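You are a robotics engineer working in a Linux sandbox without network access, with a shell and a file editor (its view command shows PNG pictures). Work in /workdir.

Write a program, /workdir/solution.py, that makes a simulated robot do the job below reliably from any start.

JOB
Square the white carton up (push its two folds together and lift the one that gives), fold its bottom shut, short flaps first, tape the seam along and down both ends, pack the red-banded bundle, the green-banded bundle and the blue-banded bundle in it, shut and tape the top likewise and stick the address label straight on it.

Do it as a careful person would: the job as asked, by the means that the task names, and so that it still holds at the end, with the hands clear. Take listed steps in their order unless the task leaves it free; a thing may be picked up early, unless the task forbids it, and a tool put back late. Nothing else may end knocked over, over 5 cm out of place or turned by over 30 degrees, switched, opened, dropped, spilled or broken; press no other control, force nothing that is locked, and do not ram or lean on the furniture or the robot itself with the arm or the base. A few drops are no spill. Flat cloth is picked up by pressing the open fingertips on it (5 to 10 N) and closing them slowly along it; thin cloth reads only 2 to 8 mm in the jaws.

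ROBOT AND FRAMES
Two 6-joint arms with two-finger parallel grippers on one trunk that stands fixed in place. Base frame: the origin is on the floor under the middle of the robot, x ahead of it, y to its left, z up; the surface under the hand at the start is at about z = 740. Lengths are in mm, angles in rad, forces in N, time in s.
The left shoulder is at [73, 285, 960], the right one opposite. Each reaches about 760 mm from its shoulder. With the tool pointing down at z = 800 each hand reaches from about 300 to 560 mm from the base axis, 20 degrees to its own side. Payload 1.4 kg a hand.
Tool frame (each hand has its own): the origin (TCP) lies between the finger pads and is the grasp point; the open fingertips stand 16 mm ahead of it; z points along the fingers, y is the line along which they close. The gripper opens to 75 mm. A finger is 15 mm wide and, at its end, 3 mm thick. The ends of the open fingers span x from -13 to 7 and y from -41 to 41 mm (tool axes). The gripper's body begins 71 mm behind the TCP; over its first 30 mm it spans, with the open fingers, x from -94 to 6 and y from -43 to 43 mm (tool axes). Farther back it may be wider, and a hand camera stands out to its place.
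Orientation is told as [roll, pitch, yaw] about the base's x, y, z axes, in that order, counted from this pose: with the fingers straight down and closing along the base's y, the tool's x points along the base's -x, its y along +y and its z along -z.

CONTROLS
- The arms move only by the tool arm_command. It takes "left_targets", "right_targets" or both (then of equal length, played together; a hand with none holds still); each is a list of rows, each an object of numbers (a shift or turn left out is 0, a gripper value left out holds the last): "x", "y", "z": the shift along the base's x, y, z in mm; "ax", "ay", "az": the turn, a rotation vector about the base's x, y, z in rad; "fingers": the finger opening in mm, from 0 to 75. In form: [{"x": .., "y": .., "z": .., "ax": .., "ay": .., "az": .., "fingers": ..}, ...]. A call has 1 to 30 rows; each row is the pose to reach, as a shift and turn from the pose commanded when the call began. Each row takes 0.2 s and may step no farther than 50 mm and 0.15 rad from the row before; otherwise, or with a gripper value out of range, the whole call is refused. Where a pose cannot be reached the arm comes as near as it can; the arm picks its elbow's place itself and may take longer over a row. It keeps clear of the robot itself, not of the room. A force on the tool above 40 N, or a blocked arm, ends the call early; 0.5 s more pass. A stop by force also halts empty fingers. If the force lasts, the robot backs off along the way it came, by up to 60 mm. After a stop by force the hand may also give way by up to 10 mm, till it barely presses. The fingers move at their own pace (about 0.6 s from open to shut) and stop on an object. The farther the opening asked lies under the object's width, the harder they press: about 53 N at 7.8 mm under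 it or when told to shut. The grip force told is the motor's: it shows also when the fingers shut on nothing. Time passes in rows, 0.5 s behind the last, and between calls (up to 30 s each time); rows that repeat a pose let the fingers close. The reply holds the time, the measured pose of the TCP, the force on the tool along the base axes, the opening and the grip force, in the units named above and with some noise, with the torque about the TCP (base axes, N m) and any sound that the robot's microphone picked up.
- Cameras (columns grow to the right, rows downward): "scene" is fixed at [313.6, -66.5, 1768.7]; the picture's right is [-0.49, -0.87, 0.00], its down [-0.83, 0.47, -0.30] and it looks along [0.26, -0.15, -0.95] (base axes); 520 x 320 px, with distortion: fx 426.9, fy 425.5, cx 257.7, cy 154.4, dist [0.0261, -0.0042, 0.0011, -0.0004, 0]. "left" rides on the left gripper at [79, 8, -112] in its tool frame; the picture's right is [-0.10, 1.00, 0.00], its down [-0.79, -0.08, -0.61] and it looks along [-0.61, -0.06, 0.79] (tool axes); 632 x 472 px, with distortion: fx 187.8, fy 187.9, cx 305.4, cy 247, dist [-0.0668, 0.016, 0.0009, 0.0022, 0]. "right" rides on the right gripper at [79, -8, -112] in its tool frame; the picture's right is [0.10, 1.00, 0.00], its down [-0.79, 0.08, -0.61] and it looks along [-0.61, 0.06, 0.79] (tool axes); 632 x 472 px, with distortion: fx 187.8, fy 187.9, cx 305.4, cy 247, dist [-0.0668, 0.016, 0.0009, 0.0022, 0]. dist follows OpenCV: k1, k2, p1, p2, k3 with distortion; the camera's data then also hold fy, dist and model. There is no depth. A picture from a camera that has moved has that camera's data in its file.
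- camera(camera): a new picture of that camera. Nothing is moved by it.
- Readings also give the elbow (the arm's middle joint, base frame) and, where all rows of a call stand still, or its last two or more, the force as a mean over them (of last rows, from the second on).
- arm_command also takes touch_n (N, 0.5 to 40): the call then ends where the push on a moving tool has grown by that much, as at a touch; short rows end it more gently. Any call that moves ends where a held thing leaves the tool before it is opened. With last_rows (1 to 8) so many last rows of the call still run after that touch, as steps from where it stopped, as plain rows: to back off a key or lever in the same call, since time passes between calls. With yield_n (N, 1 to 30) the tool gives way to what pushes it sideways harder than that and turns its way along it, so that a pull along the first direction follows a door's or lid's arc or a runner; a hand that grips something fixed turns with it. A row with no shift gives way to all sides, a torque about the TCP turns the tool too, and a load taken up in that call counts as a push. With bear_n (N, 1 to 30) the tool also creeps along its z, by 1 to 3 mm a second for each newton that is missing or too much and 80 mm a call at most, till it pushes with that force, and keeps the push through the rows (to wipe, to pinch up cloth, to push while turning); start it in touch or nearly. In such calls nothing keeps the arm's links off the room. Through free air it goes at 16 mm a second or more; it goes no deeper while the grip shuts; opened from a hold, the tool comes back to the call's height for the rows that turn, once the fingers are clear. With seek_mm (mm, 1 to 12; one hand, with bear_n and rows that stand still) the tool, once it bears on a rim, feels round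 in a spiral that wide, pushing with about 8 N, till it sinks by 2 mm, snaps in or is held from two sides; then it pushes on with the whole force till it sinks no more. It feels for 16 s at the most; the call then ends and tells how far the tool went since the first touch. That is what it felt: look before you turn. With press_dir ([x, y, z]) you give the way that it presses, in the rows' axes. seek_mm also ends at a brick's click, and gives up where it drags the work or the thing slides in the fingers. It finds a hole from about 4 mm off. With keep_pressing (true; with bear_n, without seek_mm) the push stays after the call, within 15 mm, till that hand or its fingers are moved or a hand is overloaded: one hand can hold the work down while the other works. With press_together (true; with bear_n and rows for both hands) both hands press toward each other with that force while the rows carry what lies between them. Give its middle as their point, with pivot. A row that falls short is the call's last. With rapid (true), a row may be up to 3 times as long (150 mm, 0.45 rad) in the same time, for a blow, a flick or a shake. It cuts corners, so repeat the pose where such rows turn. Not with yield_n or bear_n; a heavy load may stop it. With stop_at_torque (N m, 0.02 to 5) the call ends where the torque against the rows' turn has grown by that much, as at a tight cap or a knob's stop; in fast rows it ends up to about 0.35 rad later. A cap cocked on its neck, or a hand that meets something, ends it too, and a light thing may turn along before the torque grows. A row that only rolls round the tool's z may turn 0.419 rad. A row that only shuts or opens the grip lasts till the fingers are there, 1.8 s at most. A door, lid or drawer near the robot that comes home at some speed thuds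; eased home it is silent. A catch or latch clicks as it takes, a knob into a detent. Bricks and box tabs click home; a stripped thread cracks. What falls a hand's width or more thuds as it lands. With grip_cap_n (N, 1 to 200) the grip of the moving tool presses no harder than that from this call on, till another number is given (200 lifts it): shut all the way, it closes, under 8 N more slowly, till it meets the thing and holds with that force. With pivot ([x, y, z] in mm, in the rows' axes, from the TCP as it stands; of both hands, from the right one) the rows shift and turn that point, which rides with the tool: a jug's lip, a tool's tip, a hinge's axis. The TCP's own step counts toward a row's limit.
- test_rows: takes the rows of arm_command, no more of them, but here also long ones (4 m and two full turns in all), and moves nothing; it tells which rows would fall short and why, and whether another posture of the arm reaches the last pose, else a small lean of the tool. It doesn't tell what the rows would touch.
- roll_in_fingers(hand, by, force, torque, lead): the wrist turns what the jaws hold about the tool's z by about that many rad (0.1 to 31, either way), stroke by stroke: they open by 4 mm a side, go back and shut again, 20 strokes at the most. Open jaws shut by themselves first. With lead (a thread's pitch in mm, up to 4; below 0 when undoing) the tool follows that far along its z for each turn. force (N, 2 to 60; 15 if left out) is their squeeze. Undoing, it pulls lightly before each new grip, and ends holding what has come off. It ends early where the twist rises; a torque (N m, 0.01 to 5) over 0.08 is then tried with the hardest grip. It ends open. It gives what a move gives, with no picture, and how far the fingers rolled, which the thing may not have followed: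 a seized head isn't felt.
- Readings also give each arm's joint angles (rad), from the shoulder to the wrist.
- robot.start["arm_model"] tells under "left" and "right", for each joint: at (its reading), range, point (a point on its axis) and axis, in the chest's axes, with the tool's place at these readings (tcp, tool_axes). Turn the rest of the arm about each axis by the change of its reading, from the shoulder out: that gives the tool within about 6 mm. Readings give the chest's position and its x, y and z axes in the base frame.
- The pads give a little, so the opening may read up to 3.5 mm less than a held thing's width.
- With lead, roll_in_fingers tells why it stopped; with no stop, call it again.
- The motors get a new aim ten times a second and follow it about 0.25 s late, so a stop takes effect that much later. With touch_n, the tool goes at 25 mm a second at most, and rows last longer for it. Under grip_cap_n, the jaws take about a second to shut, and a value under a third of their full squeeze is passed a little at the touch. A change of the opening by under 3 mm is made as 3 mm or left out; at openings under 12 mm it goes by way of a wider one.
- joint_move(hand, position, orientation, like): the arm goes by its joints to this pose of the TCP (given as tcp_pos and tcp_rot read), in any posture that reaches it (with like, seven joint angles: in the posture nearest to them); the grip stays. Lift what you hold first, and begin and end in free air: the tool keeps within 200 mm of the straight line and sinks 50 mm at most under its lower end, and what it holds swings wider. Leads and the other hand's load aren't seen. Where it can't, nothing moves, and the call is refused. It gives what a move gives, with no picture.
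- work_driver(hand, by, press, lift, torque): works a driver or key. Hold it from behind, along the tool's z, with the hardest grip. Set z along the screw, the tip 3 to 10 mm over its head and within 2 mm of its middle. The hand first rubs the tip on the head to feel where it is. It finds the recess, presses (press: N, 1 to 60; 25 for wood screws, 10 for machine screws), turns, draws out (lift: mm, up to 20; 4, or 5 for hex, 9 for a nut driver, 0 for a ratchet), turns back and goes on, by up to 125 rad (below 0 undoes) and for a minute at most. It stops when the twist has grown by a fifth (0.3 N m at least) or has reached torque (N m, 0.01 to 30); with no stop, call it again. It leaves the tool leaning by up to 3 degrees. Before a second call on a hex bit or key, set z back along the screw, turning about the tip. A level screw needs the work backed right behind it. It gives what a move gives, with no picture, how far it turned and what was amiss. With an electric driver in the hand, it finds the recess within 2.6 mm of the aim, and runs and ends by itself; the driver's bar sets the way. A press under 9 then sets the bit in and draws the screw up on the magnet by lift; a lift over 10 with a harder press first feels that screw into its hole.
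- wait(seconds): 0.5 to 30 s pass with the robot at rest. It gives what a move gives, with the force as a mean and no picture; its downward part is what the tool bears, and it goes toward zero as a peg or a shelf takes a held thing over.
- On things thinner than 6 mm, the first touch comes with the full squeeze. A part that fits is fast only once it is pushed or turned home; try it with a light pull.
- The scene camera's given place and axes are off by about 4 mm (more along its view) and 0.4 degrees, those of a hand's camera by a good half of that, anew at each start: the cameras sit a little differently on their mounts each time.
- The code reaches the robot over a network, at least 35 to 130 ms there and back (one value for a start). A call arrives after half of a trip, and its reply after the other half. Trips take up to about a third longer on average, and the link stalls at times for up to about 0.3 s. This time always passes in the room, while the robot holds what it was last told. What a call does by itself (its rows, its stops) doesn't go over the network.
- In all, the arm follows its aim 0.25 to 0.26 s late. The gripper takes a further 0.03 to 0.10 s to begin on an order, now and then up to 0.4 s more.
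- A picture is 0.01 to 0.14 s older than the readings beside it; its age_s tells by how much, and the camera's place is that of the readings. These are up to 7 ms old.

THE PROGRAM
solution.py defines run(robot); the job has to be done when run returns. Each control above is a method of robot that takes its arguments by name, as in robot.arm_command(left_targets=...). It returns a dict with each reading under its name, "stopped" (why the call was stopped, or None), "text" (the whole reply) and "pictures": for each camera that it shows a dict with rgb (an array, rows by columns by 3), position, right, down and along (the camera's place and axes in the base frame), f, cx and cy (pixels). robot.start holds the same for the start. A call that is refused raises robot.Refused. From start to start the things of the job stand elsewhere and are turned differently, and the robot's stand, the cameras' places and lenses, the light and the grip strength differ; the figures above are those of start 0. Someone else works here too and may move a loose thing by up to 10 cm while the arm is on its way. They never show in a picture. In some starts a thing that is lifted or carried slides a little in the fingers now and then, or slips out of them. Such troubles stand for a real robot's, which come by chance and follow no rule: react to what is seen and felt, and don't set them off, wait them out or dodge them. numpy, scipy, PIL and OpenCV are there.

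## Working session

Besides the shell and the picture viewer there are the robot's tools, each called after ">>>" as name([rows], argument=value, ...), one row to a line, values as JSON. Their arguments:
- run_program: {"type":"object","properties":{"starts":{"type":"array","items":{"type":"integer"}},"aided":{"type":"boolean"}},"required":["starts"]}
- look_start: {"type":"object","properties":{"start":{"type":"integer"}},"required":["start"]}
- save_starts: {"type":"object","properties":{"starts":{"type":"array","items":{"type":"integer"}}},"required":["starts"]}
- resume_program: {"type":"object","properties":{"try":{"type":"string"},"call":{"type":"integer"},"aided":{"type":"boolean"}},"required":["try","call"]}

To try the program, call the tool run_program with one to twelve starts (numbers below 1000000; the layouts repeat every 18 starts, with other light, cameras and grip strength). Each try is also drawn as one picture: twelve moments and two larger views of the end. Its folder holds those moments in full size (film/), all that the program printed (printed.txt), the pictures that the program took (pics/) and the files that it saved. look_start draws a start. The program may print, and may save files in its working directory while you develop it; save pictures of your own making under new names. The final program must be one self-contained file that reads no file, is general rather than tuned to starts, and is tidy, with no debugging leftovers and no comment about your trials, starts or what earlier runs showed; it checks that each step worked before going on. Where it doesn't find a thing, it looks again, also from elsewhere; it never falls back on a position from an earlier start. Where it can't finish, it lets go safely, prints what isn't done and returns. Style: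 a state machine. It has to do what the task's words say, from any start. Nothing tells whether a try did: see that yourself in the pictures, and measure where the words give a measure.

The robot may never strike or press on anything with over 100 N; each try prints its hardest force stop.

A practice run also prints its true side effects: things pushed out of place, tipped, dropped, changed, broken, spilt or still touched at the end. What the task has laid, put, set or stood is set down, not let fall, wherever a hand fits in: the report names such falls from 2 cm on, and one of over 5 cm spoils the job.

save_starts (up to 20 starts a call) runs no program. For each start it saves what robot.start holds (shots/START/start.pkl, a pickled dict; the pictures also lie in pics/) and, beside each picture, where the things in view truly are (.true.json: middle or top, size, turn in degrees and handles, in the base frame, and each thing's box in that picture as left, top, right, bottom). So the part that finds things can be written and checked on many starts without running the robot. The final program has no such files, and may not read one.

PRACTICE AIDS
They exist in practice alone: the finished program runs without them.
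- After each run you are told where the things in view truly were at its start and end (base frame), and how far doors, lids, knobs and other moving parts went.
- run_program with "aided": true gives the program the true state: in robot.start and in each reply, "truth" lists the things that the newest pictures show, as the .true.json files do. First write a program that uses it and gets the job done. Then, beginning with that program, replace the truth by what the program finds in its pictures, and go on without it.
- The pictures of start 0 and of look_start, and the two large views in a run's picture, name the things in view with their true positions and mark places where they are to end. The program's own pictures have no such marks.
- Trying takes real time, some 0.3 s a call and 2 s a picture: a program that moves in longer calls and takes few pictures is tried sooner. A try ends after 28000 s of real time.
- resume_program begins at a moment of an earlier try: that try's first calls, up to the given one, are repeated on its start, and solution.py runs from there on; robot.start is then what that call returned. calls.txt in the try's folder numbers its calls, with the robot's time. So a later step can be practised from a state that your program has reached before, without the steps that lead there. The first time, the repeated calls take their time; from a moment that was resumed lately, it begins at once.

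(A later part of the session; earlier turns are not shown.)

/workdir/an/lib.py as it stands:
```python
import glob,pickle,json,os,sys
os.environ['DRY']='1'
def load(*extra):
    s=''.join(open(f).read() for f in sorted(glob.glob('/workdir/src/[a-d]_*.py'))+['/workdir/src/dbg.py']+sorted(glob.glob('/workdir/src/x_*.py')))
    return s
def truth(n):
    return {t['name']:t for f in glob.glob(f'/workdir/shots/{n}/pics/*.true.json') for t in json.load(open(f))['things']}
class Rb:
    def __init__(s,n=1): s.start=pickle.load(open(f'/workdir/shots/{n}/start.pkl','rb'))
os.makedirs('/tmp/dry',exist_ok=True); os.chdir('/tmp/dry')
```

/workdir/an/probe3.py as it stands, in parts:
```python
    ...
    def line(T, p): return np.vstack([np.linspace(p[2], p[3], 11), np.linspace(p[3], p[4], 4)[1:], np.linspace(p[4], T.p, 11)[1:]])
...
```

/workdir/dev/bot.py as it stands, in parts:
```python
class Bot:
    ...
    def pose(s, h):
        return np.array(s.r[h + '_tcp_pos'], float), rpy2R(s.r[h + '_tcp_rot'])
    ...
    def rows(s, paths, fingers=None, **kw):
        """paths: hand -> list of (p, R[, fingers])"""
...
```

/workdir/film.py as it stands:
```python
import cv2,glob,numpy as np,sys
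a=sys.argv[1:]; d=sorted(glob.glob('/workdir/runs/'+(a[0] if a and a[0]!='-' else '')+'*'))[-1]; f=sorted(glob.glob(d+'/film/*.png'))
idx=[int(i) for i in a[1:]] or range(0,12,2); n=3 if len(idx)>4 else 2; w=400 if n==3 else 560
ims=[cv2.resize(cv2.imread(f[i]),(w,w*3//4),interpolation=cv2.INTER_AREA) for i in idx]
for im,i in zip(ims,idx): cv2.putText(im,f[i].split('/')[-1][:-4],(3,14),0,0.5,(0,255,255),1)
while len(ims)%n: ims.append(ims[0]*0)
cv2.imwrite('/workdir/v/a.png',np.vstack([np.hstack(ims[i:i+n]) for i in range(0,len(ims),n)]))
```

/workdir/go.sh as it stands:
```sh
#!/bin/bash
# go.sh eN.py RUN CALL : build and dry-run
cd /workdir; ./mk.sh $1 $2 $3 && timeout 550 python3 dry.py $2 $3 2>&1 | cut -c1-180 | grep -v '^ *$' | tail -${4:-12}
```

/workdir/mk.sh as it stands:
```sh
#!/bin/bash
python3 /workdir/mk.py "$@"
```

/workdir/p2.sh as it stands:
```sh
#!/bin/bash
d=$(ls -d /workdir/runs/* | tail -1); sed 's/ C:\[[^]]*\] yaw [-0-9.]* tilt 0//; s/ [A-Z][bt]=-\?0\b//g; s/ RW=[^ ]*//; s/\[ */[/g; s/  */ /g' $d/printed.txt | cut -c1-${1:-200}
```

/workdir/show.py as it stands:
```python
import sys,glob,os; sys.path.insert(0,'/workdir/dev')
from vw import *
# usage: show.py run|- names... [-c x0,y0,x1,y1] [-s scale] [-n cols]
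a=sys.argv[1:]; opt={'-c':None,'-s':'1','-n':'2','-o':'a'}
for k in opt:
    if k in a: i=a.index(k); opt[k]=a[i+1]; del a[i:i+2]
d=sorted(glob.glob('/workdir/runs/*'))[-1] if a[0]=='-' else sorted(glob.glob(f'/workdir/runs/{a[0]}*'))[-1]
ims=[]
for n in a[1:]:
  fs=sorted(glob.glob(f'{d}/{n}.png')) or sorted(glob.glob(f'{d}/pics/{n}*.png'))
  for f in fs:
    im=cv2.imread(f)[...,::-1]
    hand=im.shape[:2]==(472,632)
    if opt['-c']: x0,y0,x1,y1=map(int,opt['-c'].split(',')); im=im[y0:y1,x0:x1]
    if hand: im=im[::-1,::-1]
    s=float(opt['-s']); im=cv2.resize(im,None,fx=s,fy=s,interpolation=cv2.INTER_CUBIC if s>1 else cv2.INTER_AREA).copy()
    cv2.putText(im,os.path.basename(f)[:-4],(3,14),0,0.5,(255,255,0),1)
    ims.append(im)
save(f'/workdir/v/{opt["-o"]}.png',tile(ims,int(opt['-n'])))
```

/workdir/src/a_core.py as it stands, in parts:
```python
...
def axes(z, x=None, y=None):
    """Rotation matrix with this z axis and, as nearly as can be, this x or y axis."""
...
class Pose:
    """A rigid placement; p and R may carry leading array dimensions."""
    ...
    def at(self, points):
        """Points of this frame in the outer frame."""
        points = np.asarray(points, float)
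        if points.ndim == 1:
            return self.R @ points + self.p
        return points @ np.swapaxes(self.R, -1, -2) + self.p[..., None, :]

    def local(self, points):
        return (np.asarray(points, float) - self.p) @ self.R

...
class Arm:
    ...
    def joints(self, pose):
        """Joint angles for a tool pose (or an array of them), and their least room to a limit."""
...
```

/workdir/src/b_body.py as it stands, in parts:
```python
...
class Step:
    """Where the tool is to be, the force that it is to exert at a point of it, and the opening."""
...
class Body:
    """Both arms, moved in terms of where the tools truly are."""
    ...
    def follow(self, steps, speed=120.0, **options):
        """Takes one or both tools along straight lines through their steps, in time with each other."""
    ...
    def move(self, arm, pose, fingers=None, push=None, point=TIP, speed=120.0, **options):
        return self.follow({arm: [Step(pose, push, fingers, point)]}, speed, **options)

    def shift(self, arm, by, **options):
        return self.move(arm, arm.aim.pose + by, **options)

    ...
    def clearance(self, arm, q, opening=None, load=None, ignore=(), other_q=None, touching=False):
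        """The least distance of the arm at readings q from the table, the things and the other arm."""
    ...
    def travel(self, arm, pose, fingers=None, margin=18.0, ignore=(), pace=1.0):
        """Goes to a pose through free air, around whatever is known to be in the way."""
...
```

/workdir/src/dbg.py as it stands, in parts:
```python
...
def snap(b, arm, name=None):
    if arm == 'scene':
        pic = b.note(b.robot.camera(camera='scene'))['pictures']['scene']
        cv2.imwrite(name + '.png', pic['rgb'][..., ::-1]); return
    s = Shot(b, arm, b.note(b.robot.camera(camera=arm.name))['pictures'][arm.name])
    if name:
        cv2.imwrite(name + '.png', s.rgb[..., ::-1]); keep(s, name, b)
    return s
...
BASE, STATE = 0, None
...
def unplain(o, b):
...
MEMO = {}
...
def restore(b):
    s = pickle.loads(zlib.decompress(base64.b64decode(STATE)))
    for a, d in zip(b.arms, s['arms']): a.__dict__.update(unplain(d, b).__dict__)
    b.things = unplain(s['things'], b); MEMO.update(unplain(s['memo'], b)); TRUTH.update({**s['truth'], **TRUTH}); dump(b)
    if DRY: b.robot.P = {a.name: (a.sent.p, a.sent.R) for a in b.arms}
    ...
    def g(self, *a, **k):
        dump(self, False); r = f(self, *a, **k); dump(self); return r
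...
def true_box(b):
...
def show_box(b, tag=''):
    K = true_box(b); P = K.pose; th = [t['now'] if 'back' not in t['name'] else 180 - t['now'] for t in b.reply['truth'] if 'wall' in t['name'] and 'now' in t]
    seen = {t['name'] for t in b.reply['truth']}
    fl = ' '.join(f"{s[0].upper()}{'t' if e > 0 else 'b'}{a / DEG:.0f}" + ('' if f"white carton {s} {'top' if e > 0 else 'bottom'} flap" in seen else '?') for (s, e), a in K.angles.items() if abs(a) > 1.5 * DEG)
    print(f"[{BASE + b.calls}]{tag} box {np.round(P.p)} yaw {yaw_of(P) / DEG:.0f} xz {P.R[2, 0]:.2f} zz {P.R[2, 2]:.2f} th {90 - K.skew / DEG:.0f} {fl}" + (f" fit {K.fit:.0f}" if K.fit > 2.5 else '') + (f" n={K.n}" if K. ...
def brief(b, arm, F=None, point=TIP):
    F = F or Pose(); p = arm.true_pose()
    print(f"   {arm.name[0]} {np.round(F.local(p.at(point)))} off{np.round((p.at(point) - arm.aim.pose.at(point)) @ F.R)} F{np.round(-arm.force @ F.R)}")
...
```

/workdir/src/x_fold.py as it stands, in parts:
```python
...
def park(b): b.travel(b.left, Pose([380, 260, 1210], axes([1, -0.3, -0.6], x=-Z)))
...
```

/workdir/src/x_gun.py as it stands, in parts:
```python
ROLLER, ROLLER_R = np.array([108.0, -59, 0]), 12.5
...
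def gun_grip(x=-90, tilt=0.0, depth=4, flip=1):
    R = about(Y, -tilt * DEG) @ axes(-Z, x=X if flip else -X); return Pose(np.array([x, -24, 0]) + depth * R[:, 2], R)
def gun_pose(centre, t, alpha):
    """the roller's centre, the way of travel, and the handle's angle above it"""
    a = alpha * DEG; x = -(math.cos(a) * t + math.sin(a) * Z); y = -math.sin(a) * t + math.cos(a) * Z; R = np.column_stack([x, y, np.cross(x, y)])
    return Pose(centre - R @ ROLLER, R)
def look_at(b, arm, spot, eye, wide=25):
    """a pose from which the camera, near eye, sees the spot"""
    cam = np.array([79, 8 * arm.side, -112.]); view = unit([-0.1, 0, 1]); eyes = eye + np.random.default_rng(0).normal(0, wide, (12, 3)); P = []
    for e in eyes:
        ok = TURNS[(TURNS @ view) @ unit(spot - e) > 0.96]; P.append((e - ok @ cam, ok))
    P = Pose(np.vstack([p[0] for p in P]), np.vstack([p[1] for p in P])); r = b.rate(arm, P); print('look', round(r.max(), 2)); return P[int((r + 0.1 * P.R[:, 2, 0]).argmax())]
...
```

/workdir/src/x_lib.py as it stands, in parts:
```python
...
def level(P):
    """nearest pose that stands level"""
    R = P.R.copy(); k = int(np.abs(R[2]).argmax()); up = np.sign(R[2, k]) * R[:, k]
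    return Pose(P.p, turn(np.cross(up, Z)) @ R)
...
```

>>> resume_program(try="066_start1", call=220, aided=true)

```text
start 1: the program crashed; ended at 473 s after 40 calls; force stops 0; side effects: order gun is still touched; picture: runs/069_start1/film.png
truly, at the start (base frame, mm): red-banded bundle middle [689.0, 39.0, 757.0], turned 144.0 degrees; white carton inside top [359.0, -190.0, 818.0], turned -107.0 degrees; green-banded bundle middle [497.0, -15.0, 757.0], turned 33.0 degrees; blue-banded bundle middle [592.0, -75.0, 757.0], turned -135.0 degrees; address label middle [763.0, -82.0, 815.0], turned -155.0 degrees; white carton left bottom flap middle [331.0, -145.0, 748.0], turned to 0.0 degrees (shut 90.0, open 0.0); white carton front bottom flap middle [317.0, -177.0, 742.0], turned to 0.0 degrees (shut 90.0, open 0.0); white carton left wall middle [412.0, -169.0, 748.0], turned to 2.0 degrees (shut 90.0, open 0.0); white carton back bottom flap middle [274.0, -321.0, 751.0], turned to 0.0 degrees (shut 90.0, open 0.0); white carton back wall middle [359.0, -346.0, 751.0], turned to 178.0 degrees (shut 90.0, open 0.0); white carton left top flap middle [494.0, -193.0, 748.0], turned to 0.0 degrees (shut 90.0, open 0.0); white carton front top flap middle [487.0, -228.0, 742.0], turned to 0.0 degrees (shut 90.0, open 0.0); white carton back top flap middle [444.0, -372.0, 751.0], turned to 0.0 degrees (shut 90.0, open 0.0); red tape gun middle [199.0, -571.0, 769.0], turned -15.0 degrees; carton leaflet middle [647.0, -493.0, 873.0], turned -129.0 degrees
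truly, at the end (base frame, mm): white carton middle [360.0, -187.0, 866.0], turned -98.0 degrees; red-banded bundle middle [722.0, 73.0, 757.0], turned 138.0 degrees; white carton inside top [436.0, -197.0, 911.0], turned -98.0 degrees; green-banded bundle middle [615.0, 103.0, 757.0], turned 42.0 degrees; blue-banded bundle middle [664.0, 22.0, 757.0], turned -132.0 degrees; address label middle [763.0, -82.0, 815.0], turned -155.0 degrees; red tape gun middle [83.0, -129.0, 1310.0], turned 31.0 degrees; white carton left bottom flap middle [444.0, -127.0, 913.0], turned to 89.7 degrees (shut 90.0, open 0.0); white carton left wall middle [451.0, -89.0, 866.0], turned to 87.4 degrees (shut 90.0, open 0.0); white carton front bottom flap middle [398.0, -192.0, 917.0], turned to 90.0 degrees (shut 90.0, open 0.0); white carton back bottom flap middle [473.0, -209.0, 917.0], turned to 89.7 degrees (shut 90.0, open 0.0); white carton left top flap middle [451.0, -90.0, 782.0], turned to 1.1 degrees (shut 90.0, open 0.0); white carton right bottom flap middle [427.0, -273.0, 913.0], turned to 89.7 degrees (shut 90.0, open 0.0); white carton front top flap middle [360.0, -187.0, 778.0], turned to -0.1 degrees (shut 90.0, open 0.0); white carton right wall middle [421.0, -311.0, 866.0], turned to 87.4 degrees (shut 90.0, open 0.0)
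truly, parts that move: white carton left bottom flap turns from 90 (shut) to 0 (open) degrees: 0 at the start, 0 to 89.7 on the way, 89.7 at the end; white carton front bottom flap turns from 90 (shut) to 0 (open) degrees: 0 at the start, 0 to 90 on the way, 90 at the end; white carton left wall turns from 90 (shut) to 0 (open) degrees: 2 at the start, 2 to 87.4 on the way, 87.4 at the end; white carton back bottom flap turns from 90 (shut) to 0 (open) degrees: 0 at the start, 0 to 90 on the way, 89.7 at the end; white carton back wall turns from 90 (shut) to 0 (open) degrees: 178 at the start, 92.6 to 178 on the way, 92.6 at the end; white carton left top flap turns from 90 (shut) to 0 (open) degrees: 0 at the start, 0 to 1.2 on the way, 1.1 at the end; white carton front top flap turns from 90 (shut) to 0 (open) degrees: 0 at the start, -0.1 to 0.7 on the way, -0.1 at the end; white carton back top flap turns from 90 (shut) to 0 (open) degrees: 0 at the start, 0 to 0 on the way, 0 at the end
 0.] F[-6.  2.  5.]
SHORT 251 right row 1 (row 1: the arm would meet the other arm; short by 9.0 mm and 0.017 rad)
251 (125.5, -66, 28, -5, 0) [ -5.   5. -54.]   r [124.   2. -75.] off[0. 0. 0.] F[-6.  1.  4.]
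SHORT 252 right row 1 (row 1: the arm would meet the other arm; short by 8.0 mm and 0.017 rad)
252 (125.5, -66, 34, -5, 0) [ -5.   5. -54.]   r [124.   2. -75.] off[0. 0. 0.] F[-7.  0.  5.]
SHORT 253 right row 1 (row 1: the arm would meet the other arm; short by 9.0 mm and 0.035 rad)
253 (150, -66, 20, 0, 0) [ -5.   5. -54.]   r [124.   2. -75.] off[0. 0. 0.] F[-6.  1.  5.]
SHORT 257 left  row 4 (row 4: the arm would meet the other arm; short by 43.0 mm and 0.07 rad)
[257] box [ 438. -194.  865.] yaw -99 xz 0.00 zz -1.00 th 87 Lb90 Rb90 Fb90 Bb90
SHORT 259 right row 6 (row 6: the arm can't take that pose from this posture; short by 28.0 mm and 0.105 rad)
Traceback (most recent call last):
  File "solution.py", line 1147, in run
    G = flat_pose(199, -571, -15 * DEG, 769) @ Pose([31.4, 6.2, 0]); P = G @ gun_grip(-80, 0); b.travel(R, P + 50 * Z, pace=0.8); b.move(R, P + 1 * Z, speed=40); R.weight = (0, TIP); b.move(R, P); b.grip(R, 70); R.load = np.zeros((0, 4)); b.shift(R, 80 * Z); gun_truth(b)
                                                                                                                                  ~~~~~~^^^^^^^^^^^^^^^^^^^^^^^^
  File "solution.py", line 381, in move
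    return self.follow({arm: [Step(pose, push, fingers, point)]}, speed, **options)
           ~~~~~~~~~~~^^^^^^^^^^^^^^^^^^^^^^^^^^^^^^^^^^^^^^^^^^^^^^^^^^^^^^^^^^^^^
  File "solution.py", line 378, in follow
    return self.play(paths, **options)
           ~~~~~~~~~^^^^^^^^^^^^^^^^^^
  File "solution.py", line 847, in g
    dump(self, False); r = f(self, *a, **k); dump(self); return r
                           ~^^^^^^^^^^^^^^^
  File "solution.py", line 348, in play
    reply = self.note(self.robot.arm_command(**targets, **options))
                      ~~~~~~~~~~~~~~~~~~~~~~^^^^^^^^^^^^^^^^^^^^^^
Refused: row 1 steps farther than a row can; nothing moved
```

```bash
cd /workdir; head -c 2600 runs/069_start1/printed.txt | cut -c1-140; cat runs/069_start1/calls.txt | sed -n '246,256p' | cut -c1-260; python3 film.py 069 8 9 10 11
```

```text
[220] box [ 452. -172.  865.] yaw -93 xz -0.00 zz -1.00 th 87 Lb90 Rb90 Fb90 Bb90 fit 3
221 (-140, -48, 85, 0, 0) [  0.   0. -54.]   r [-143.    2.  -49.] off[-3.  2. -1.] F[ 2. -2.  5.]
223 (-125.5, -48, 85, 3, 0) [  0.   0. -54.]   r [-118.    2.  -47.] off[7. 2. 1.] F[3. 1. 7.]
224 (-125.5, -48, 85, 6.5, 0) [  0.  -0. -53.]   r [-119.    2.  -48.] off[7. 2. 0.] F[ 6. -1.  5.]
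225 (-125.5, -16, 85, 6, -1) [  1.  -1. -53.]   r [-118.    1.  -15.] off[1. 1. 1.] F[ 5. -4.  8.]
226 (-104, 19, 82, 0, 0) [  0.  -0. -53.]   r [-97.   2.  17.] off[ 0.  2. -2.] F[1. 1. 1.]
227 (-104, 12.5, 82, 0, 6) [  0.   0. -53.]   r [-99.   6.   8.] off[-2.  6. -5.] F[-0. -0. -4.]
228 (-65, 12.5, 82, 1, 6) [  0.   0. -53.]   r [-55.   4.   8.] off[4. 4. 0.] F[ 0.  2. -3.]
229 (-25, 12.5, 82, 1, 6) [  0.   0. -53.]   r [-15.   2.   8.] off[3. 2. 1.] F[ 1. -1. -1.]
[232] box [ 452. -172.  866.] yaw -93 xz -0.00 zz -1.00 th 87 Lb90 Rb90 Fb90 Bb90 fit 3
233 (20, 12.5, 60, 1, 6) [  0.   0. -53.]   r [33.  4.  8.] off[6. 4. 0.] F[ 2. -1. -2.]
234 (65, 12.5, 38, 1, 6) [  0.   0. -53.]   r [77.  6.  9.] off[5. 6. 1.] F[ 5. -3. -0.]
235 (104, 12.5, 18, 1, 6) [  0.   0. -53.]   r [116.   5.   9.] off[5. 5. 1.] F[ 4. -3. -1.]
236 (133, -24, 0, 0, 0) [  0.   0. -53.]   r [139.  10. -20.] off[-0. 10.  9.] F[ 4. -2.  2.]
press -34.43 85 55 [ 0.03 -0.46 -0.89]
   l [89. 60.  1.] off[4. 5. 1.] F[ 2.  1. -6.]
   l [90. 60.  2.] off[5. 5. 2.] F[  1.   0. -10.]
245 (125.5, -24, 0, -2.5, 0) [  0.  -0. -53.]   r [130.   1. -35.] off[-3.  1. -6.] F[-7.  3.  6.]
246 (125.5, -24, 0, -6, 0) [ -0.  -0. -53.]   r [129.   1. -35.] off[-3.  1. -6.] F[-11.   2.   6.]
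247 (125.5, -66, 0, -6, 1) [ -3.   2. -53.]   r [126.   1. -77.] off[-6.  1. -6.] F[ 3. -3. -1.]
249 (125.5, -66, 12, -5, 0) [ -5.   5. -54.]   r [125.   0. -77.] off[-7.  0. -6.] F[-1. -2.  2.]
SHORT 250 right row 1 (row 1: the arm would meet the other arm; short by 3.0 mm and 0.017 rad)
250 (125.5, -66, 22, -5, 0) [ -5.   5. -54.]   r [124.   2. -75.] off[0. 0. 0.] F[-6.  2.  5.]
SHORT 251 right row 1 (row 1: the arm would meet the other arm; short by 9.0 mm and 0.017 rad)
251 (125.5, -66, 28, -5, 0) [ -5.   5. -54.]   r [124.   2. -75.] off[0. 0. 0.] F[-6.  1.  4.]
SHORT 252 right row 1 (row 1: the arm would meet the other arm; short by 8.0 mm and 0.017 rad)
252 (125.5, -66, 34, -5, 0) [ -5.   5. -54.]   r [124.   2. -75.] off[0. 0. 0.] F[-7.  0.  5.]
SHORT 253 right row 1 (row 1: the arm would meet the other arm; short by 9.0 mm and 0.035 rad)
253 (150, -66, 20, 0, 0) [ -5.   5. -54.]   r [124.   2. -75.] off[0. 0. 0.] F[-6.  1.  5.]
SH
246 445.6 s arm_command
247 447.4 s arm_command
248 447.5 s camera
249 449.1 s arm_command
250 449.9 s arm_command
251 450.8 s arm_command
252 451.6 s arm_command
253 452.4 s arm_command
254 452.5 s camera
255 454.3 s arm_command
256 455.5 s arm_command
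```

View /workdir/v/a.png

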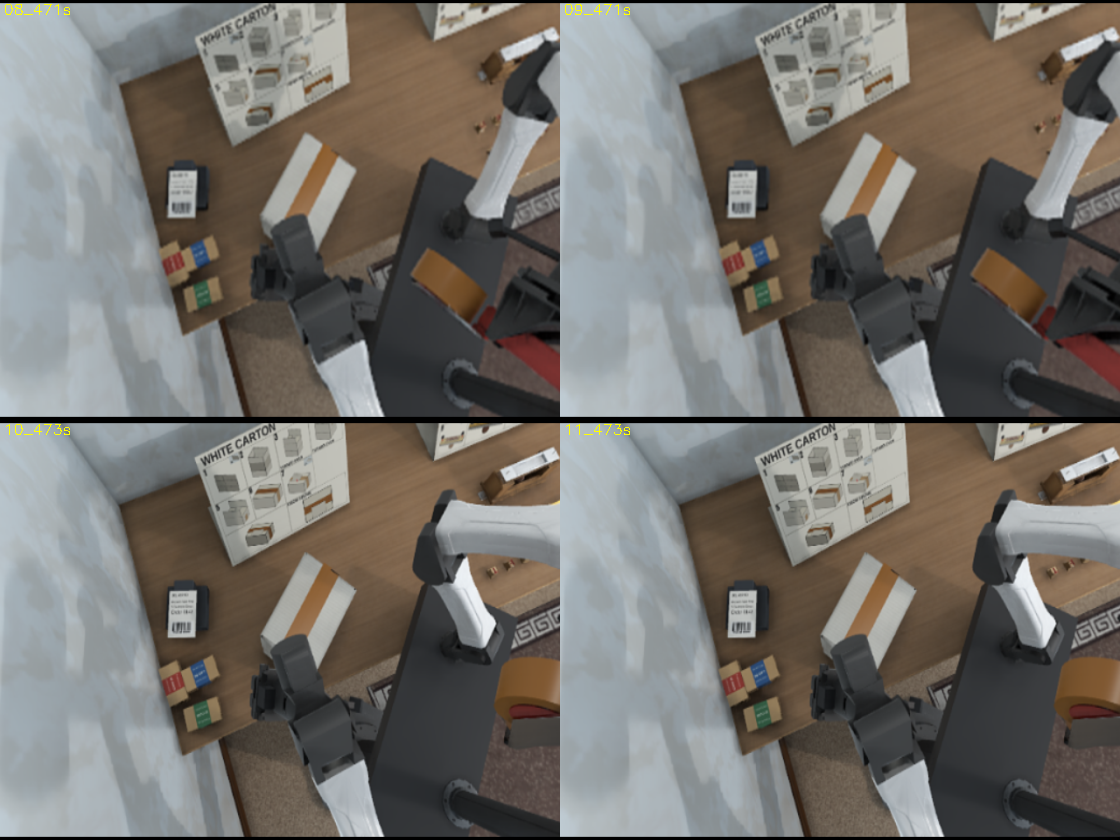

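```bash
cd /workdir; grep -h SOUND runs/06[0-9]*/printed.txt | cut -c1-200 | sort | uniq | head; cat > an/thr.py <<'EOF'
exec(open('/workdir/an/lib.py').read()); exec(load())
import zlib
b = Body(Rb(1)); L, R = b.left, b.right
f = open('/workdir/runs/069_start1/state.pkl', 'rb'); S = {}
while True:
    try: k, v = pickle.load(f); S[k] = v
    except EOFError: break
for n in (246, 247, 249):
    s = pickle.loads(S[n])
    for a, d in zip(b.arms, s['arms']): a.__dict__.update(unplain(d, b).__dict__); a.errors = a.errors * 0
    b.things = {}; R.load = R.load[:0]; ql, qr = L.joints(L.sent)[0], R.joints(R.sent)[0]
    print(n, b.clearance(L, ql, other_q=qr), b.clearance(L, L.q, other_q=R.q), b.clearance(L, ql, other_q=R.q), b.clearance(L, L.q, other_q=qr))
print(b.robot.start.keys())
EOF
python3 an/thr.py; python3 show.py 069 l0 l1
```

```text
246 -5.984870516789329 -3.8009267869353636 -3.4909311409818002 -8.814541995935883
247 -23.370274352532917 -6.841625048577782 -18.794336832703266 -11.644804958557074
249 0.3785048015923991 -3.1336294252316748 -0.1913073384466486 -4.169006001086643
dict_keys(['stopped', 'text', 't', 'left_tcp_pos', 'left_tcp_rot', 'left_contact_force', 'left_moment', 'left_opening', 'left_grasp_force', 'left_joint angles', 'left_elbow', 'right_tcp_pos', 'right_tcp_rot', 'right_contact_force', 'right_moment', 'right_opening', 'right_grasp_force', 'right_joint angles', 'right_elbow', 'chest position', 'chest axes', 'pictures', 'arm_model'])
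```

View /workdir/v/a.png

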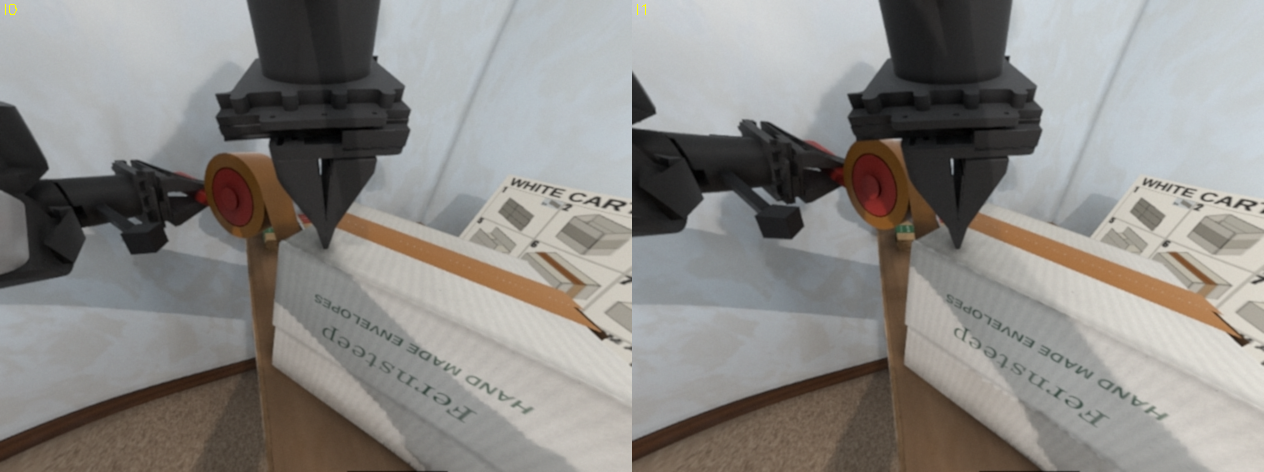

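```bash
cd /workdir; cat > src/e55.py <<'EOF'
def run(robot):
    b = Body(robot); restore(b); L, R = b.left, b.right
    K = show_box(b); K.pose = level(K.pose); g = Pose([-6, -3, 0]) @ gun_grip(-80, 0)
    pt = g.local(ROLLER); t = K.pose.R[:, 0] * np.sign(K.pose.R[1, 0]); F = Pose(K.pose.p + 53.5 * Z, axes(Z, x=t)); d = MEMO['d']
    def G(s, h, a): return gun_pose(F.at(d + [s, 0, h]), t, a) @ g
    def go(*rows):
        b.follow({R: [Step(G(s, h, a), ft * t - fz * Z, point=pt) for s, h, a, ft, fz in rows]}, 45); K2 = true_box(b); print(BASE + b.calls, rows[-1], np.round(F.local(K2.pose.p)), end=''); brief(b, R, F, pt)
    go((125.5, -66, 5, 0, 0)); b.move(L, L.aim.pose, speed=60); b.shift(L, 60 * Z)
    b.travel(L, look_at(b, L, F.at([115, 0, -50]), F.at([200, -130, 130])))
    for a in (5, 15, 22, 28, 34, 40, 50): go((125.5, -66, a, 0, 0)); snap(b, L, f'a{a}')
    go((150, -66, 50, 0, 0)); snap(b, L, 'b0'); go((170, 0, 50, 0, 0)); snap(b, L, 'b1')
    print(' ' * 2500)
EOF
./go.sh e55.py 069 249 6 | cut -c1-150
```

```text
state of call 249
  File "/workdir/solution.py", line 1151, in run
    b.travel(L, look_at(b, L, F.at([115, 0, -50]), F.at([200, -130, 130])))
    ~~~~~~~~^^^^^^^^^^^^^^^^^^^^^^^^^^^^^^^^^^^^^^^^^^^^^^^^^^^^^^^^^^^^^^^
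  File "/workdir/solution.py", line 507, in travel
    raise Failed(f'the {arm.name} arm cannot reach {np.round(pose.p)}')
<run_path>.Failed: the left arm cannot reach [467.   7. 902.]
```

>>> resume_program(try="069_start1", call=249, aided=true)

```text
start 1: the program crashed; ended at 454 s after 3 calls; force stops 0; side effects: order gun is still touched; picture: runs/070_start1/film.png
truly, at the start (base frame, mm): red-banded bundle middle [689.0, 39.0, 757.0], turned 144.0 degrees; white carton inside top [359.0, -190.0, 818.0], turned -107.0 degrees; green-banded bundle middle [497.0, -15.0, 757.0], turned 33.0 degrees; blue-banded bundle middle [592.0, -75.0, 757.0], turned -135.0 degrees; address label middle [763.0, -82.0, 815.0], turned -155.0 degrees; white carton left bottom flap middle [331.0, -145.0, 748.0], turned to 0.0 degrees (shut 90.0, open 0.0); white carton front bottom flap middle [317.0, -177.0, 742.0], turned to 0.0 degrees (shut 90.0, open 0.0); white carton left wall middle [412.0, -169.0, 748.0], turned to 2.0 degrees (shut 90.0, open 0.0); white carton back bottom flap middle [274.0, -321.0, 751.0], turned to 0.0 degrees (shut 90.0, open 0.0); white carton back wall middle [359.0, -346.0, 751.0], turned to 178.0 degrees (shut 90.0, open 0.0); white carton left top flap middle [494.0, -193.0, 748.0], turned to 0.0 degrees (shut 90.0, open 0.0); white carton front top flap middle [487.0, -228.0, 742.0], turned to 0.0 degrees (shut 90.0, open 0.0); white carton back top flap middle [444.0, -372.0, 751.0], turned to 0.0 degrees (shut 90.0, open 0.0); red tape gun middle [199.0, -571.0, 769.0], turned -15.0 degrees; carton leaflet middle [647.0, -493.0, 873.0], turned -129.0 degrees
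truly, at the end (base frame, mm): white carton middle [373.0, -166.0, 866.0], turned -96.0 degrees; red-banded bundle middle [722.0, 73.0, 757.0], turned 138.0 degrees; white carton inside top [449.0, -174.0, 911.0], turned -96.0 degrees; green-banded bundle middle [615.0, 103.0, 757.0], turned 42.0 degrees; blue-banded bundle middle [664.0, 22.0, 757.0], turned -132.0 degrees; address label middle [763.0, -82.0, 815.0], turned -155.0 degrees; red tape gun middle [478.0, 88.0, 910.0], turned -96.0 degrees; white carton left bottom flap middle [455.0, -104.0, 913.0], turned to 89.7 degrees (shut 90.0, open 0.0); white carton front bottom flap middle [411.0, -170.0, 917.0], turned to 90.0 degrees (shut 90.0, open 0.0); white carton left wall middle [461.0, -66.0, 866.0], turned to 87.4 degrees (shut 90.0, open 0.0); white carton back bottom flap middle [487.0, -185.0, 917.0], turned to 89.8 degrees (shut 90.0, open 0.0); white carton right bottom flap middle [442.0, -251.0, 913.0], turned to 89.7 degrees (shut 90.0, open 0.0); white carton back wall middle [525.0, -189.0, 866.0], turned to 92.6 degrees (shut 90.0, open 0.0); white carton left top flap middle [461.0, -67.0, 782.0], turned to 1.1 degrees (shut 90.0, open 0.0); white carton front top flap middle [373.0, -166.0, 778.0], turned to -0.1 degrees (shut 90.0, open 0.0); label feeder middle [774.0, -106.0, 777.0], turned -155.0 degrees
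truly, parts that move: white carton left bottom flap turns from 90 (shut) to 0 (open) degrees: 0 at the start, 0 to 89.7 on the way, 89.7 at the end; white carton front bottom flap turns from 90 (shut) to 0 (open) degrees: 0 at the start, 0 to 90 on the way, 90 at the end; white carton left wall turns from 90 (shut) to 0 (open) degrees: 2 at the start, 2 to 87.4 on the way, 87.4 at the end; white carton back bottom flap turns from 90 (shut) to 0 (open) degrees: 0 at the start, 0 to 90 on the way, 89.8 at the end; white carton back wall turns from 90 (shut) to 0 (open) degrees: 178 at the start, 92.6 to 178 on the way, 92.6 at the end; white carton left top flap turns from 90 (shut) to 0 (open) degrees: 0 at the start, 0 to 1.2 on the way, 1.1 at the end; white carton front top flap turns from 90 (shut) to 0 (open) degrees: 0 at the start, -0.1 to 0.7 on the way, -0.1 at the end; white carton back top flap turns from 90 (shut) to 0 (open) degrees: 0 at the start, 0 to 0 on the way, 0 at the end
[249] box [ 448. -176.  865.] yaw -96 xz -0.00 zz -1.00 th 87 Lb90 Rb90 Fb90 Bb90
250 (125.5, -66, 5, 0, 0) [ -0.  -0. -53.]   r [133.  -2. -73.] off[ 1. -2. -2.] F[ 9. -4.  1.]
look -1.65
Traceback (most recent call last):
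  File "solution.py", line 1151, in run
    b.travel(L, look_at(b, L, F.at([115, 0, -50]), F.at([200, -130, 130])))
    ~~~~~~~~^^^^^^^^^^^^^^^^^^^^^^^^^^^^^^^^^^^^^^^^^^^^^^^^^^^^^^^^^^^^^^^
  File "solution.py", line 507, in travel
    raise Failed(f'the {arm.name} arm cannot reach {np.round(pose.p)}')
<run_path>.Failed: the left arm cannot reach [468.   7. 902.]
```

```bash
cd /workdir; ./p2.sh | cut -c1-130; python3 show.py - a5 a22 a28 a34 a50 b1
```

```text
[249] box [448. -176. 865.] yaw -96 xz -0.00 zz -1.00 th 87 Lb90 Rb90 Fb90 Bb90
250 (125.5, -66, 5, 0, 0) [-0. -0. -53.] r [133. -2. -73.] off[1. -2. -2.] F[9. -4. 1.]
look -1.65
Traceback (most recent call last):
 File "solution.py", line 1151, in run
 b.travel(L, look_at(b, L, F.at([115, 0, -50]), F.at([200, -130, 130])))
 ~~~~~~~~^^^^^^^^^^^^^^^^^^^^^^^^^^^^^^^^^^^^^^^^^^^^^^^^^^^^^^^^^^^^^^^
 File "solution.py", line 507, in travel
 raise Failed(f'the {arm.name} arm cannot reach {np.round(pose.p)}')
<run_path>.Failed: the left arm cannot reach [468. 7. 902.]Traceback (most recent call last):
  File "/workdir/show.py", line 19, in <module>
    save(f'/workdir/v/{opt["-o"]}.png',tile(ims,int(opt['-n'])))
                                       ~~~~^^^^^^^^^^^^^^^^^^^^
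  File "/workdir/dev/vw.py", line 18, in tile
    h=max(i.shape[0] for i in ims); w=max(i.shape[1] for i in ims)
ValueError: max() iterable argument is empty
```

View /workdir/v/a.png

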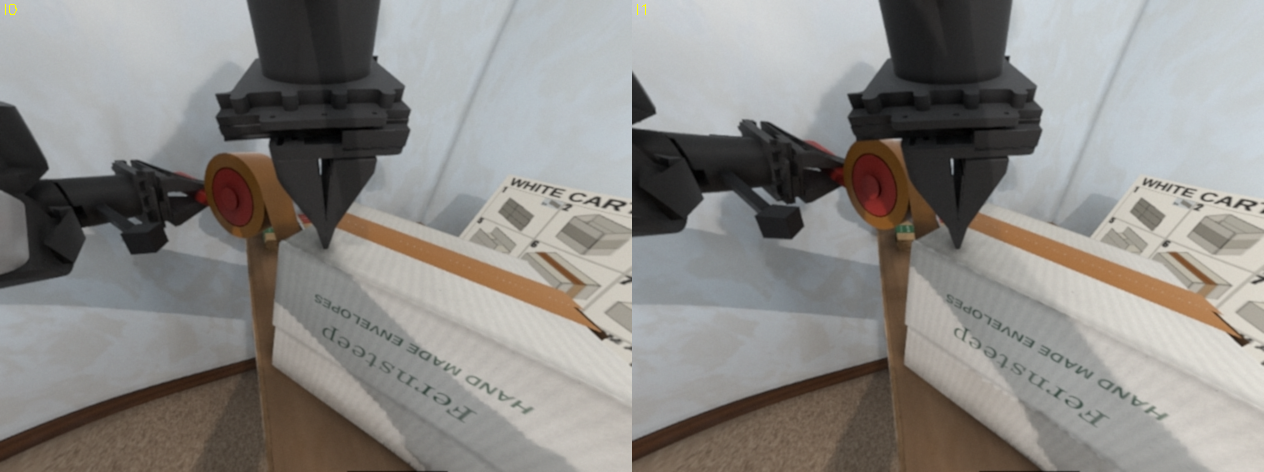

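```bash
cd /workdir; python3 - <<'EOF'
p='src/e55.py'; s=open(p).read()
s=s.replace("    b.travel(L, look_at(b, L, F.at([115, 0, -50]), F.at([200, -130, 130])))\n","    park(b)\n").replace("snap(b, L, f'a{a}')","snap(b, R, f'a{a}')")
s=s.replace("snap(b, L, 'b0'); go((170, 0, 50, 0, 0)); snap(b, L, 'b1')","snap(b, R, 'b0'); go((200, -66, 30, 0, 0)); snap(b, R, 'b1'); snap(b, L, 'b2'); snap(b, 'scene', 'b3')")
open(p,'w').write(s)
EOF
./go.sh e55.py 070 252 4 | cut -c1-150
```

```text
state of call 252
                                   ~~~~~~~~~~~~^^^^^^^^^^^
  File "/workdir/solution.py", line 330, in command
    raise Failed(f'the {arm.name} arm cannot reach {np.round(step.pose.p)}')
<run_path>.Failed: the left arm cannot reach [ 395.  -84. 1053.]
```

```bash
cd /workdir; sed -i "s/    go((125.5, -66, 5, 0, 0)); b.move(L, L.aim.pose, speed=60); b.shift(L, 60 \* Z)/    pass/" src/e55.py; ./go.sh e55.py 070 252 4 | cut -c1-150
```

```text
state of call 252
264 (125.5, -66, 40, 0, 0) [  0.   0. -54.]   r [136.  -2. -53.] off[ 4. -2. 18.] F[ 2. -1.  4.]
266 (125.5, -66, 50, 0, 0) [  0.   0. -54.]   r [138.  -4. -54.] off[ 6. -4. 17.] F[ 2. -1.  4.]
268 (150, -66, 50, 0, 0) [  0.   0. -54.]   r [162.  -3. -53.] off[ 5. -3. 18.] F[ 2. -1.  4.]
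270 (200, -66, 30, 0, 0) [  0.   0. -54.]   r [206.   2. -49.] off[-1.  2. 22.] F[ 2. -1.  4.]
```

>>> resume_program(try="070_start1", call=252, aided=true)

```text
start 1: the program ran to its end; ended at 473 s after 21 calls; force stops 0; side effects: order gun is still touched; picture: runs/071_start1/film.png
truly, at the start (base frame, mm): red-banded bundle middle [689.0, 39.0, 757.0], turned 144.0 degrees; white carton inside top [359.0, -190.0, 818.0], turned -107.0 degrees; green-banded bundle middle [497.0, -15.0, 757.0], turned 33.0 degrees; blue-banded bundle middle [592.0, -75.0, 757.0], turned -135.0 degrees; address label middle [763.0, -82.0, 815.0], turned -155.0 degrees; white carton left bottom flap middle [331.0, -145.0, 748.0], turned to 0.0 degrees (shut 90.0, open 0.0); white carton front bottom flap middle [317.0, -177.0, 742.0], turned to 0.0 degrees (shut 90.0, open 0.0); white carton left wall middle [412.0, -169.0, 748.0], turned to 2.0 degrees (shut 90.0, open 0.0); white carton back bottom flap middle [274.0, -321.0, 751.0], turned to 0.0 degrees (shut 90.0, open 0.0); white carton back wall middle [359.0, -346.0, 751.0], turned to 178.0 degrees (shut 90.0, open 0.0); white carton left top flap middle [494.0, -193.0, 748.0], turned to 0.0 degrees (shut 90.0, open 0.0); white carton front top flap middle [487.0, -228.0, 742.0], turned to 0.0 degrees (shut 90.0, open 0.0); white carton back top flap middle [444.0, -372.0, 751.0], turned to 0.0 degrees (shut 90.0, open 0.0); red tape gun middle [199.0, -571.0, 769.0], turned -15.0 degrees; carton leaflet middle [647.0, -493.0, 873.0], turned -129.0 degrees
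truly, at the end (base frame, mm): white carton middle [373.0, -166.0, 866.0], turned -96.0 degrees; red-banded bundle middle [722.0, 73.0, 757.0], turned 138.0 degrees; white carton inside top [449.0, -174.0, 911.0], turned -96.0 degrees; green-banded bundle middle [615.0, 103.0, 757.0], turned 42.0 degrees; blue-banded bundle middle [664.0, 22.0, 757.0], turned -132.0 degrees; address label middle [763.0, -82.0, 815.0], turned -155.0 degrees; red tape gun middle [484.0, 118.0, 965.0], turned -96.0 degrees; white carton left wall middle [461.0, -66.0, 866.0], turned to 87.4 degrees (shut 90.0, open 0.0); white carton left bottom flap middle [455.0, -104.0, 913.0], turned to 89.7 degrees (shut 90.0, open 0.0); white carton left top flap middle [461.0, -67.0, 782.0], turned to 1.1 degrees (shut 90.0, open 0.0); white carton front bottom flap middle [411.0, -170.0, 917.0], turned to 90.0 degrees (shut 90.0, open 0.0); white carton back bottom flap middle [487.0, -185.0, 917.0], turned to 89.8 degrees (shut 90.0, open 0.0); white carton back wall middle [525.0, -189.0, 866.0], turned to 92.6 degrees (shut 90.0, open 0.0); white carton right bottom flap middle [442.0, -251.0, 913.0], turned to 89.7 degrees (shut 90.0, open 0.0); label feeder middle [774.0, -106.0, 777.0], turned -155.0 degrees
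truly, parts that move: white carton left bottom flap turns from 90 (shut) to 0 (open) degrees: 0 at the start, 0 to 89.7 on the way, 89.7 at the end; white carton front bottom flap turns from 90 (shut) to 0 (open) degrees: 0 at the start, 0 to 90 on the way, 90 at the end; white carton left wall turns from 90 (shut) to 0 (open) degrees: 2 at the start, 2 to 87.4 on the way, 87.4 at the end; white carton back bottom flap turns from 90 (shut) to 0 (open) degrees: 0 at the start, 0 to 89.8 on the way, 89.8 at the end; white carton back wall turns from 90 (shut) to 0 (open) degrees: 178 at the start, 92.6 to 178 on the way, 92.6 at the end; white carton left top flap turns from 90 (shut) to 0 (open) degrees: 0 at the start, 0 to 1.1 on the way, 1.1 at the end; white carton front top flap turns from 90 (shut) to 0 (open) degrees: 0 at the start, -0.1 to 0 on the way, -0.1 at the end; white carton back top flap turns from 90 (shut) to 0 (open) degrees: 0 at the start, 0 to 0 on the way, 0 at the end
```

```bash
cd /workdir; ./p2.sh | cut -c1-130; python3 show.py - a22 a34 a50 b0 b1 b2
```

```text
[252] box [449. -177. 866.] yaw -96 xz -0.00 zz -1.00 th 87 Lb90 Rb90 Fb90 Bb90
254 (125.5, -66, 5, 0, 0) [0. 0. -54.] r [133. -2. -72.] off[1. -2. -1.] F[2. -2. 3.]
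256 (125.5, -66, 15, 0, 0) [-0. -0. -53.] r [133. -1. -77.] off[1. -1. -7.] F[2. -1. 4.]
258 (125.5, -66, 22, 0, 0) [-0. -0. -53.] r [132. -0. -76.] off[-0. -0. -5.] F[5. -3. 3.]
260 (125.5, -66, 28, 0, 0) [-0. -0. -53.] r [132. 0. -75.] off[0. 0. -4.] F[-4. 2. 6.]
262 (125.5, -66, 34, 0, 0) [-0. -0. -53.] r [133. -2. -75.] off[1. -2. -4.] F[-8. 3. 7.]
264 (125.5, -66, 40, 0, 0) [-0. -0. -53.] r [131. -1. -77.] off[-1. -1. -6.] F[2. -1. 7.]
266 (125.5, -66, 50, 0, 0) [-0. -0. -53.] r [131. -2. -74.] off[-1. -2. -3.] F[-6. 3. 7.]
268 (150, -66, 50, 0, 0) [-0. -0. -53.] r [156. -4. -71.] off[-1. -4. -1.] F[6. -3. 5.]
270 (200, -66, 30, 0, 0) [-0. 0. -54.] r [203. 1. -71.] off[-3. 1. 0.] F[12. -4. 3.]
 
```

View /workdir/v/a.png

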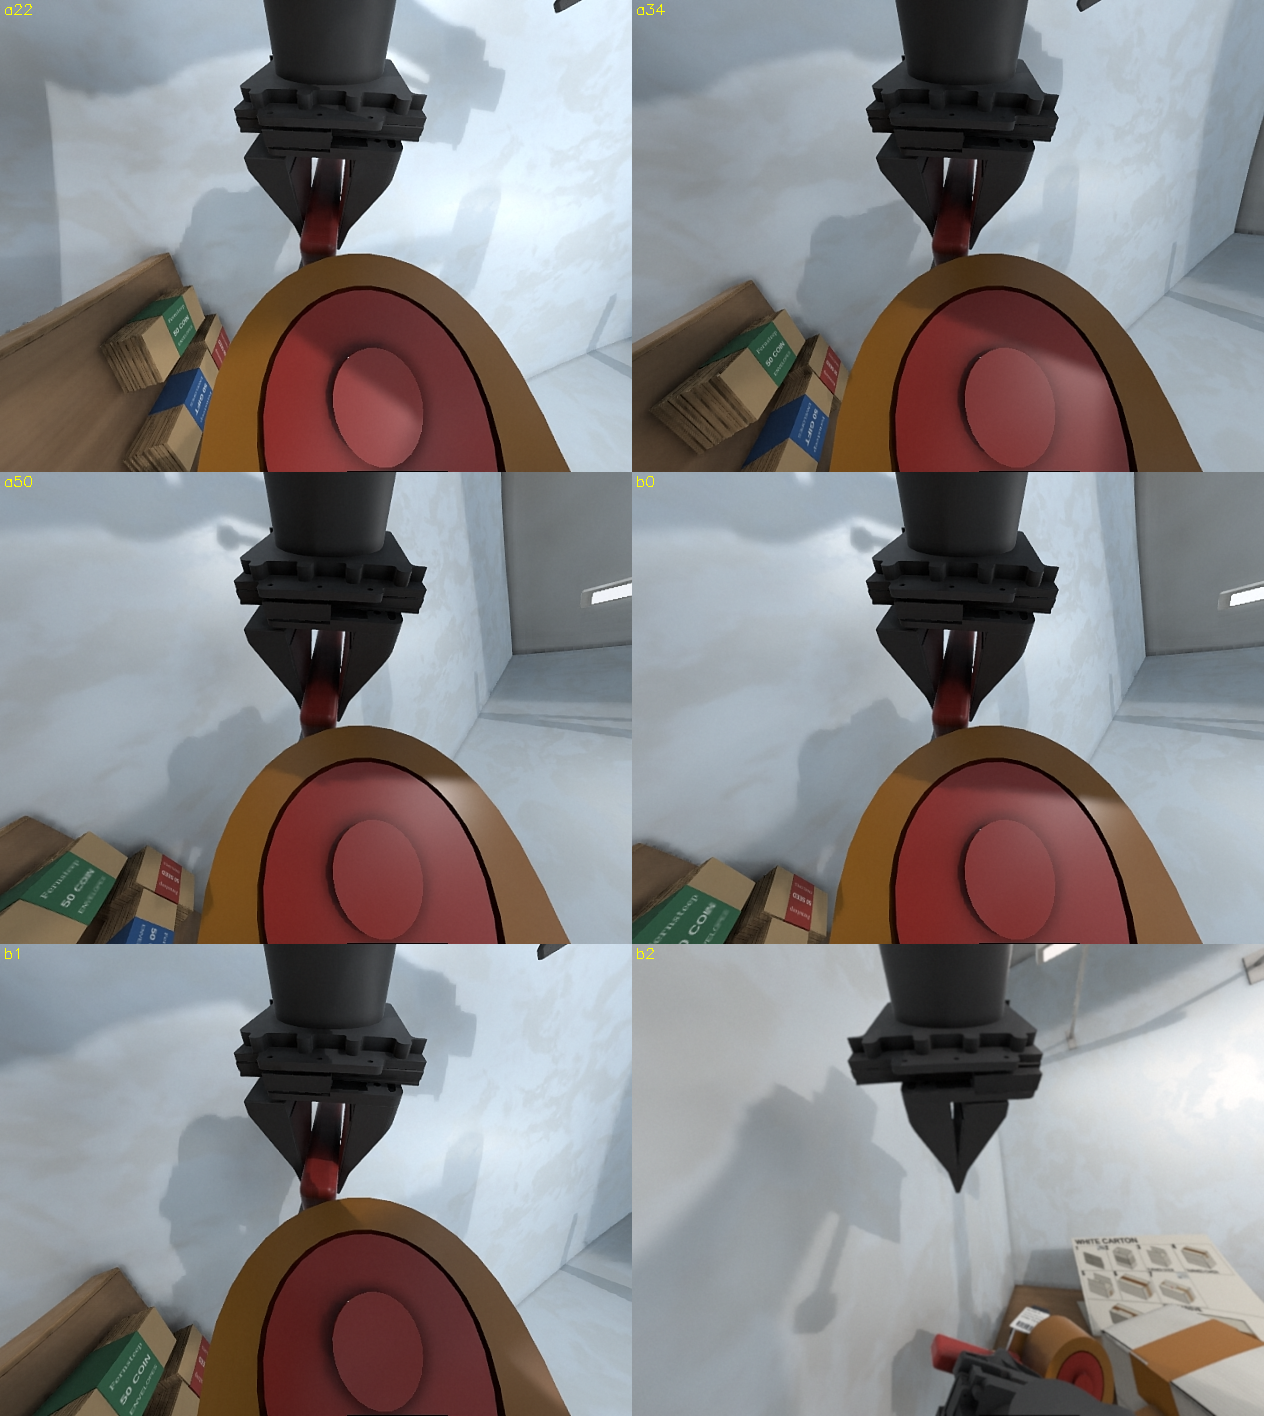

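```bash
cd /workdir; cat > an/mast.py <<'EOF'
exec(open('/workdir/an/lib.py').read()); exec(load())
ims = []
for n in (1, 2, 6, 9):
    p = Rb(n).start['pictures']['scene']; im = cv2.resize(p['rgb'][..., ::-1].copy(), None, fx=1.2, fy=1.2); R = axes(p['along'], x=np.array(p['right']))
    def px(P):
        l = (np.array(P, float) - p['position']) @ R; return tuple(np.int32(1.2 * (p['f'] * l[:2] / l[2] + [p['cx'], p['cy']])))
    for x, y in ((0, 0), (-60, 0), (60, 0)): cv2.line(im, px([x, y, 900]), px([x, y, 1400]), (0, 255, 0), 1)
    print(n, p['position'], p['along']); ims.append(im)
cv2.imwrite('/workdir/v/a.png', np.vstack([np.hstack(ims[:2]), np.hstack(ims[2:])]))
EOF
python3 an/mast.py
```

```text
1 [ 411.9   53.4 1746.9] [ 0.1  -0.22 -0.97]
2 [-190.6 -633.3 1426.7] [ 0.64  0.41 -0.65]
6 [-1047.5  -273.3  1801.3] [ 0.84  0.07 -0.53]
9 [ 331.2   69.1 1782.2] [ 0.13 -0.17 -0.98]
```

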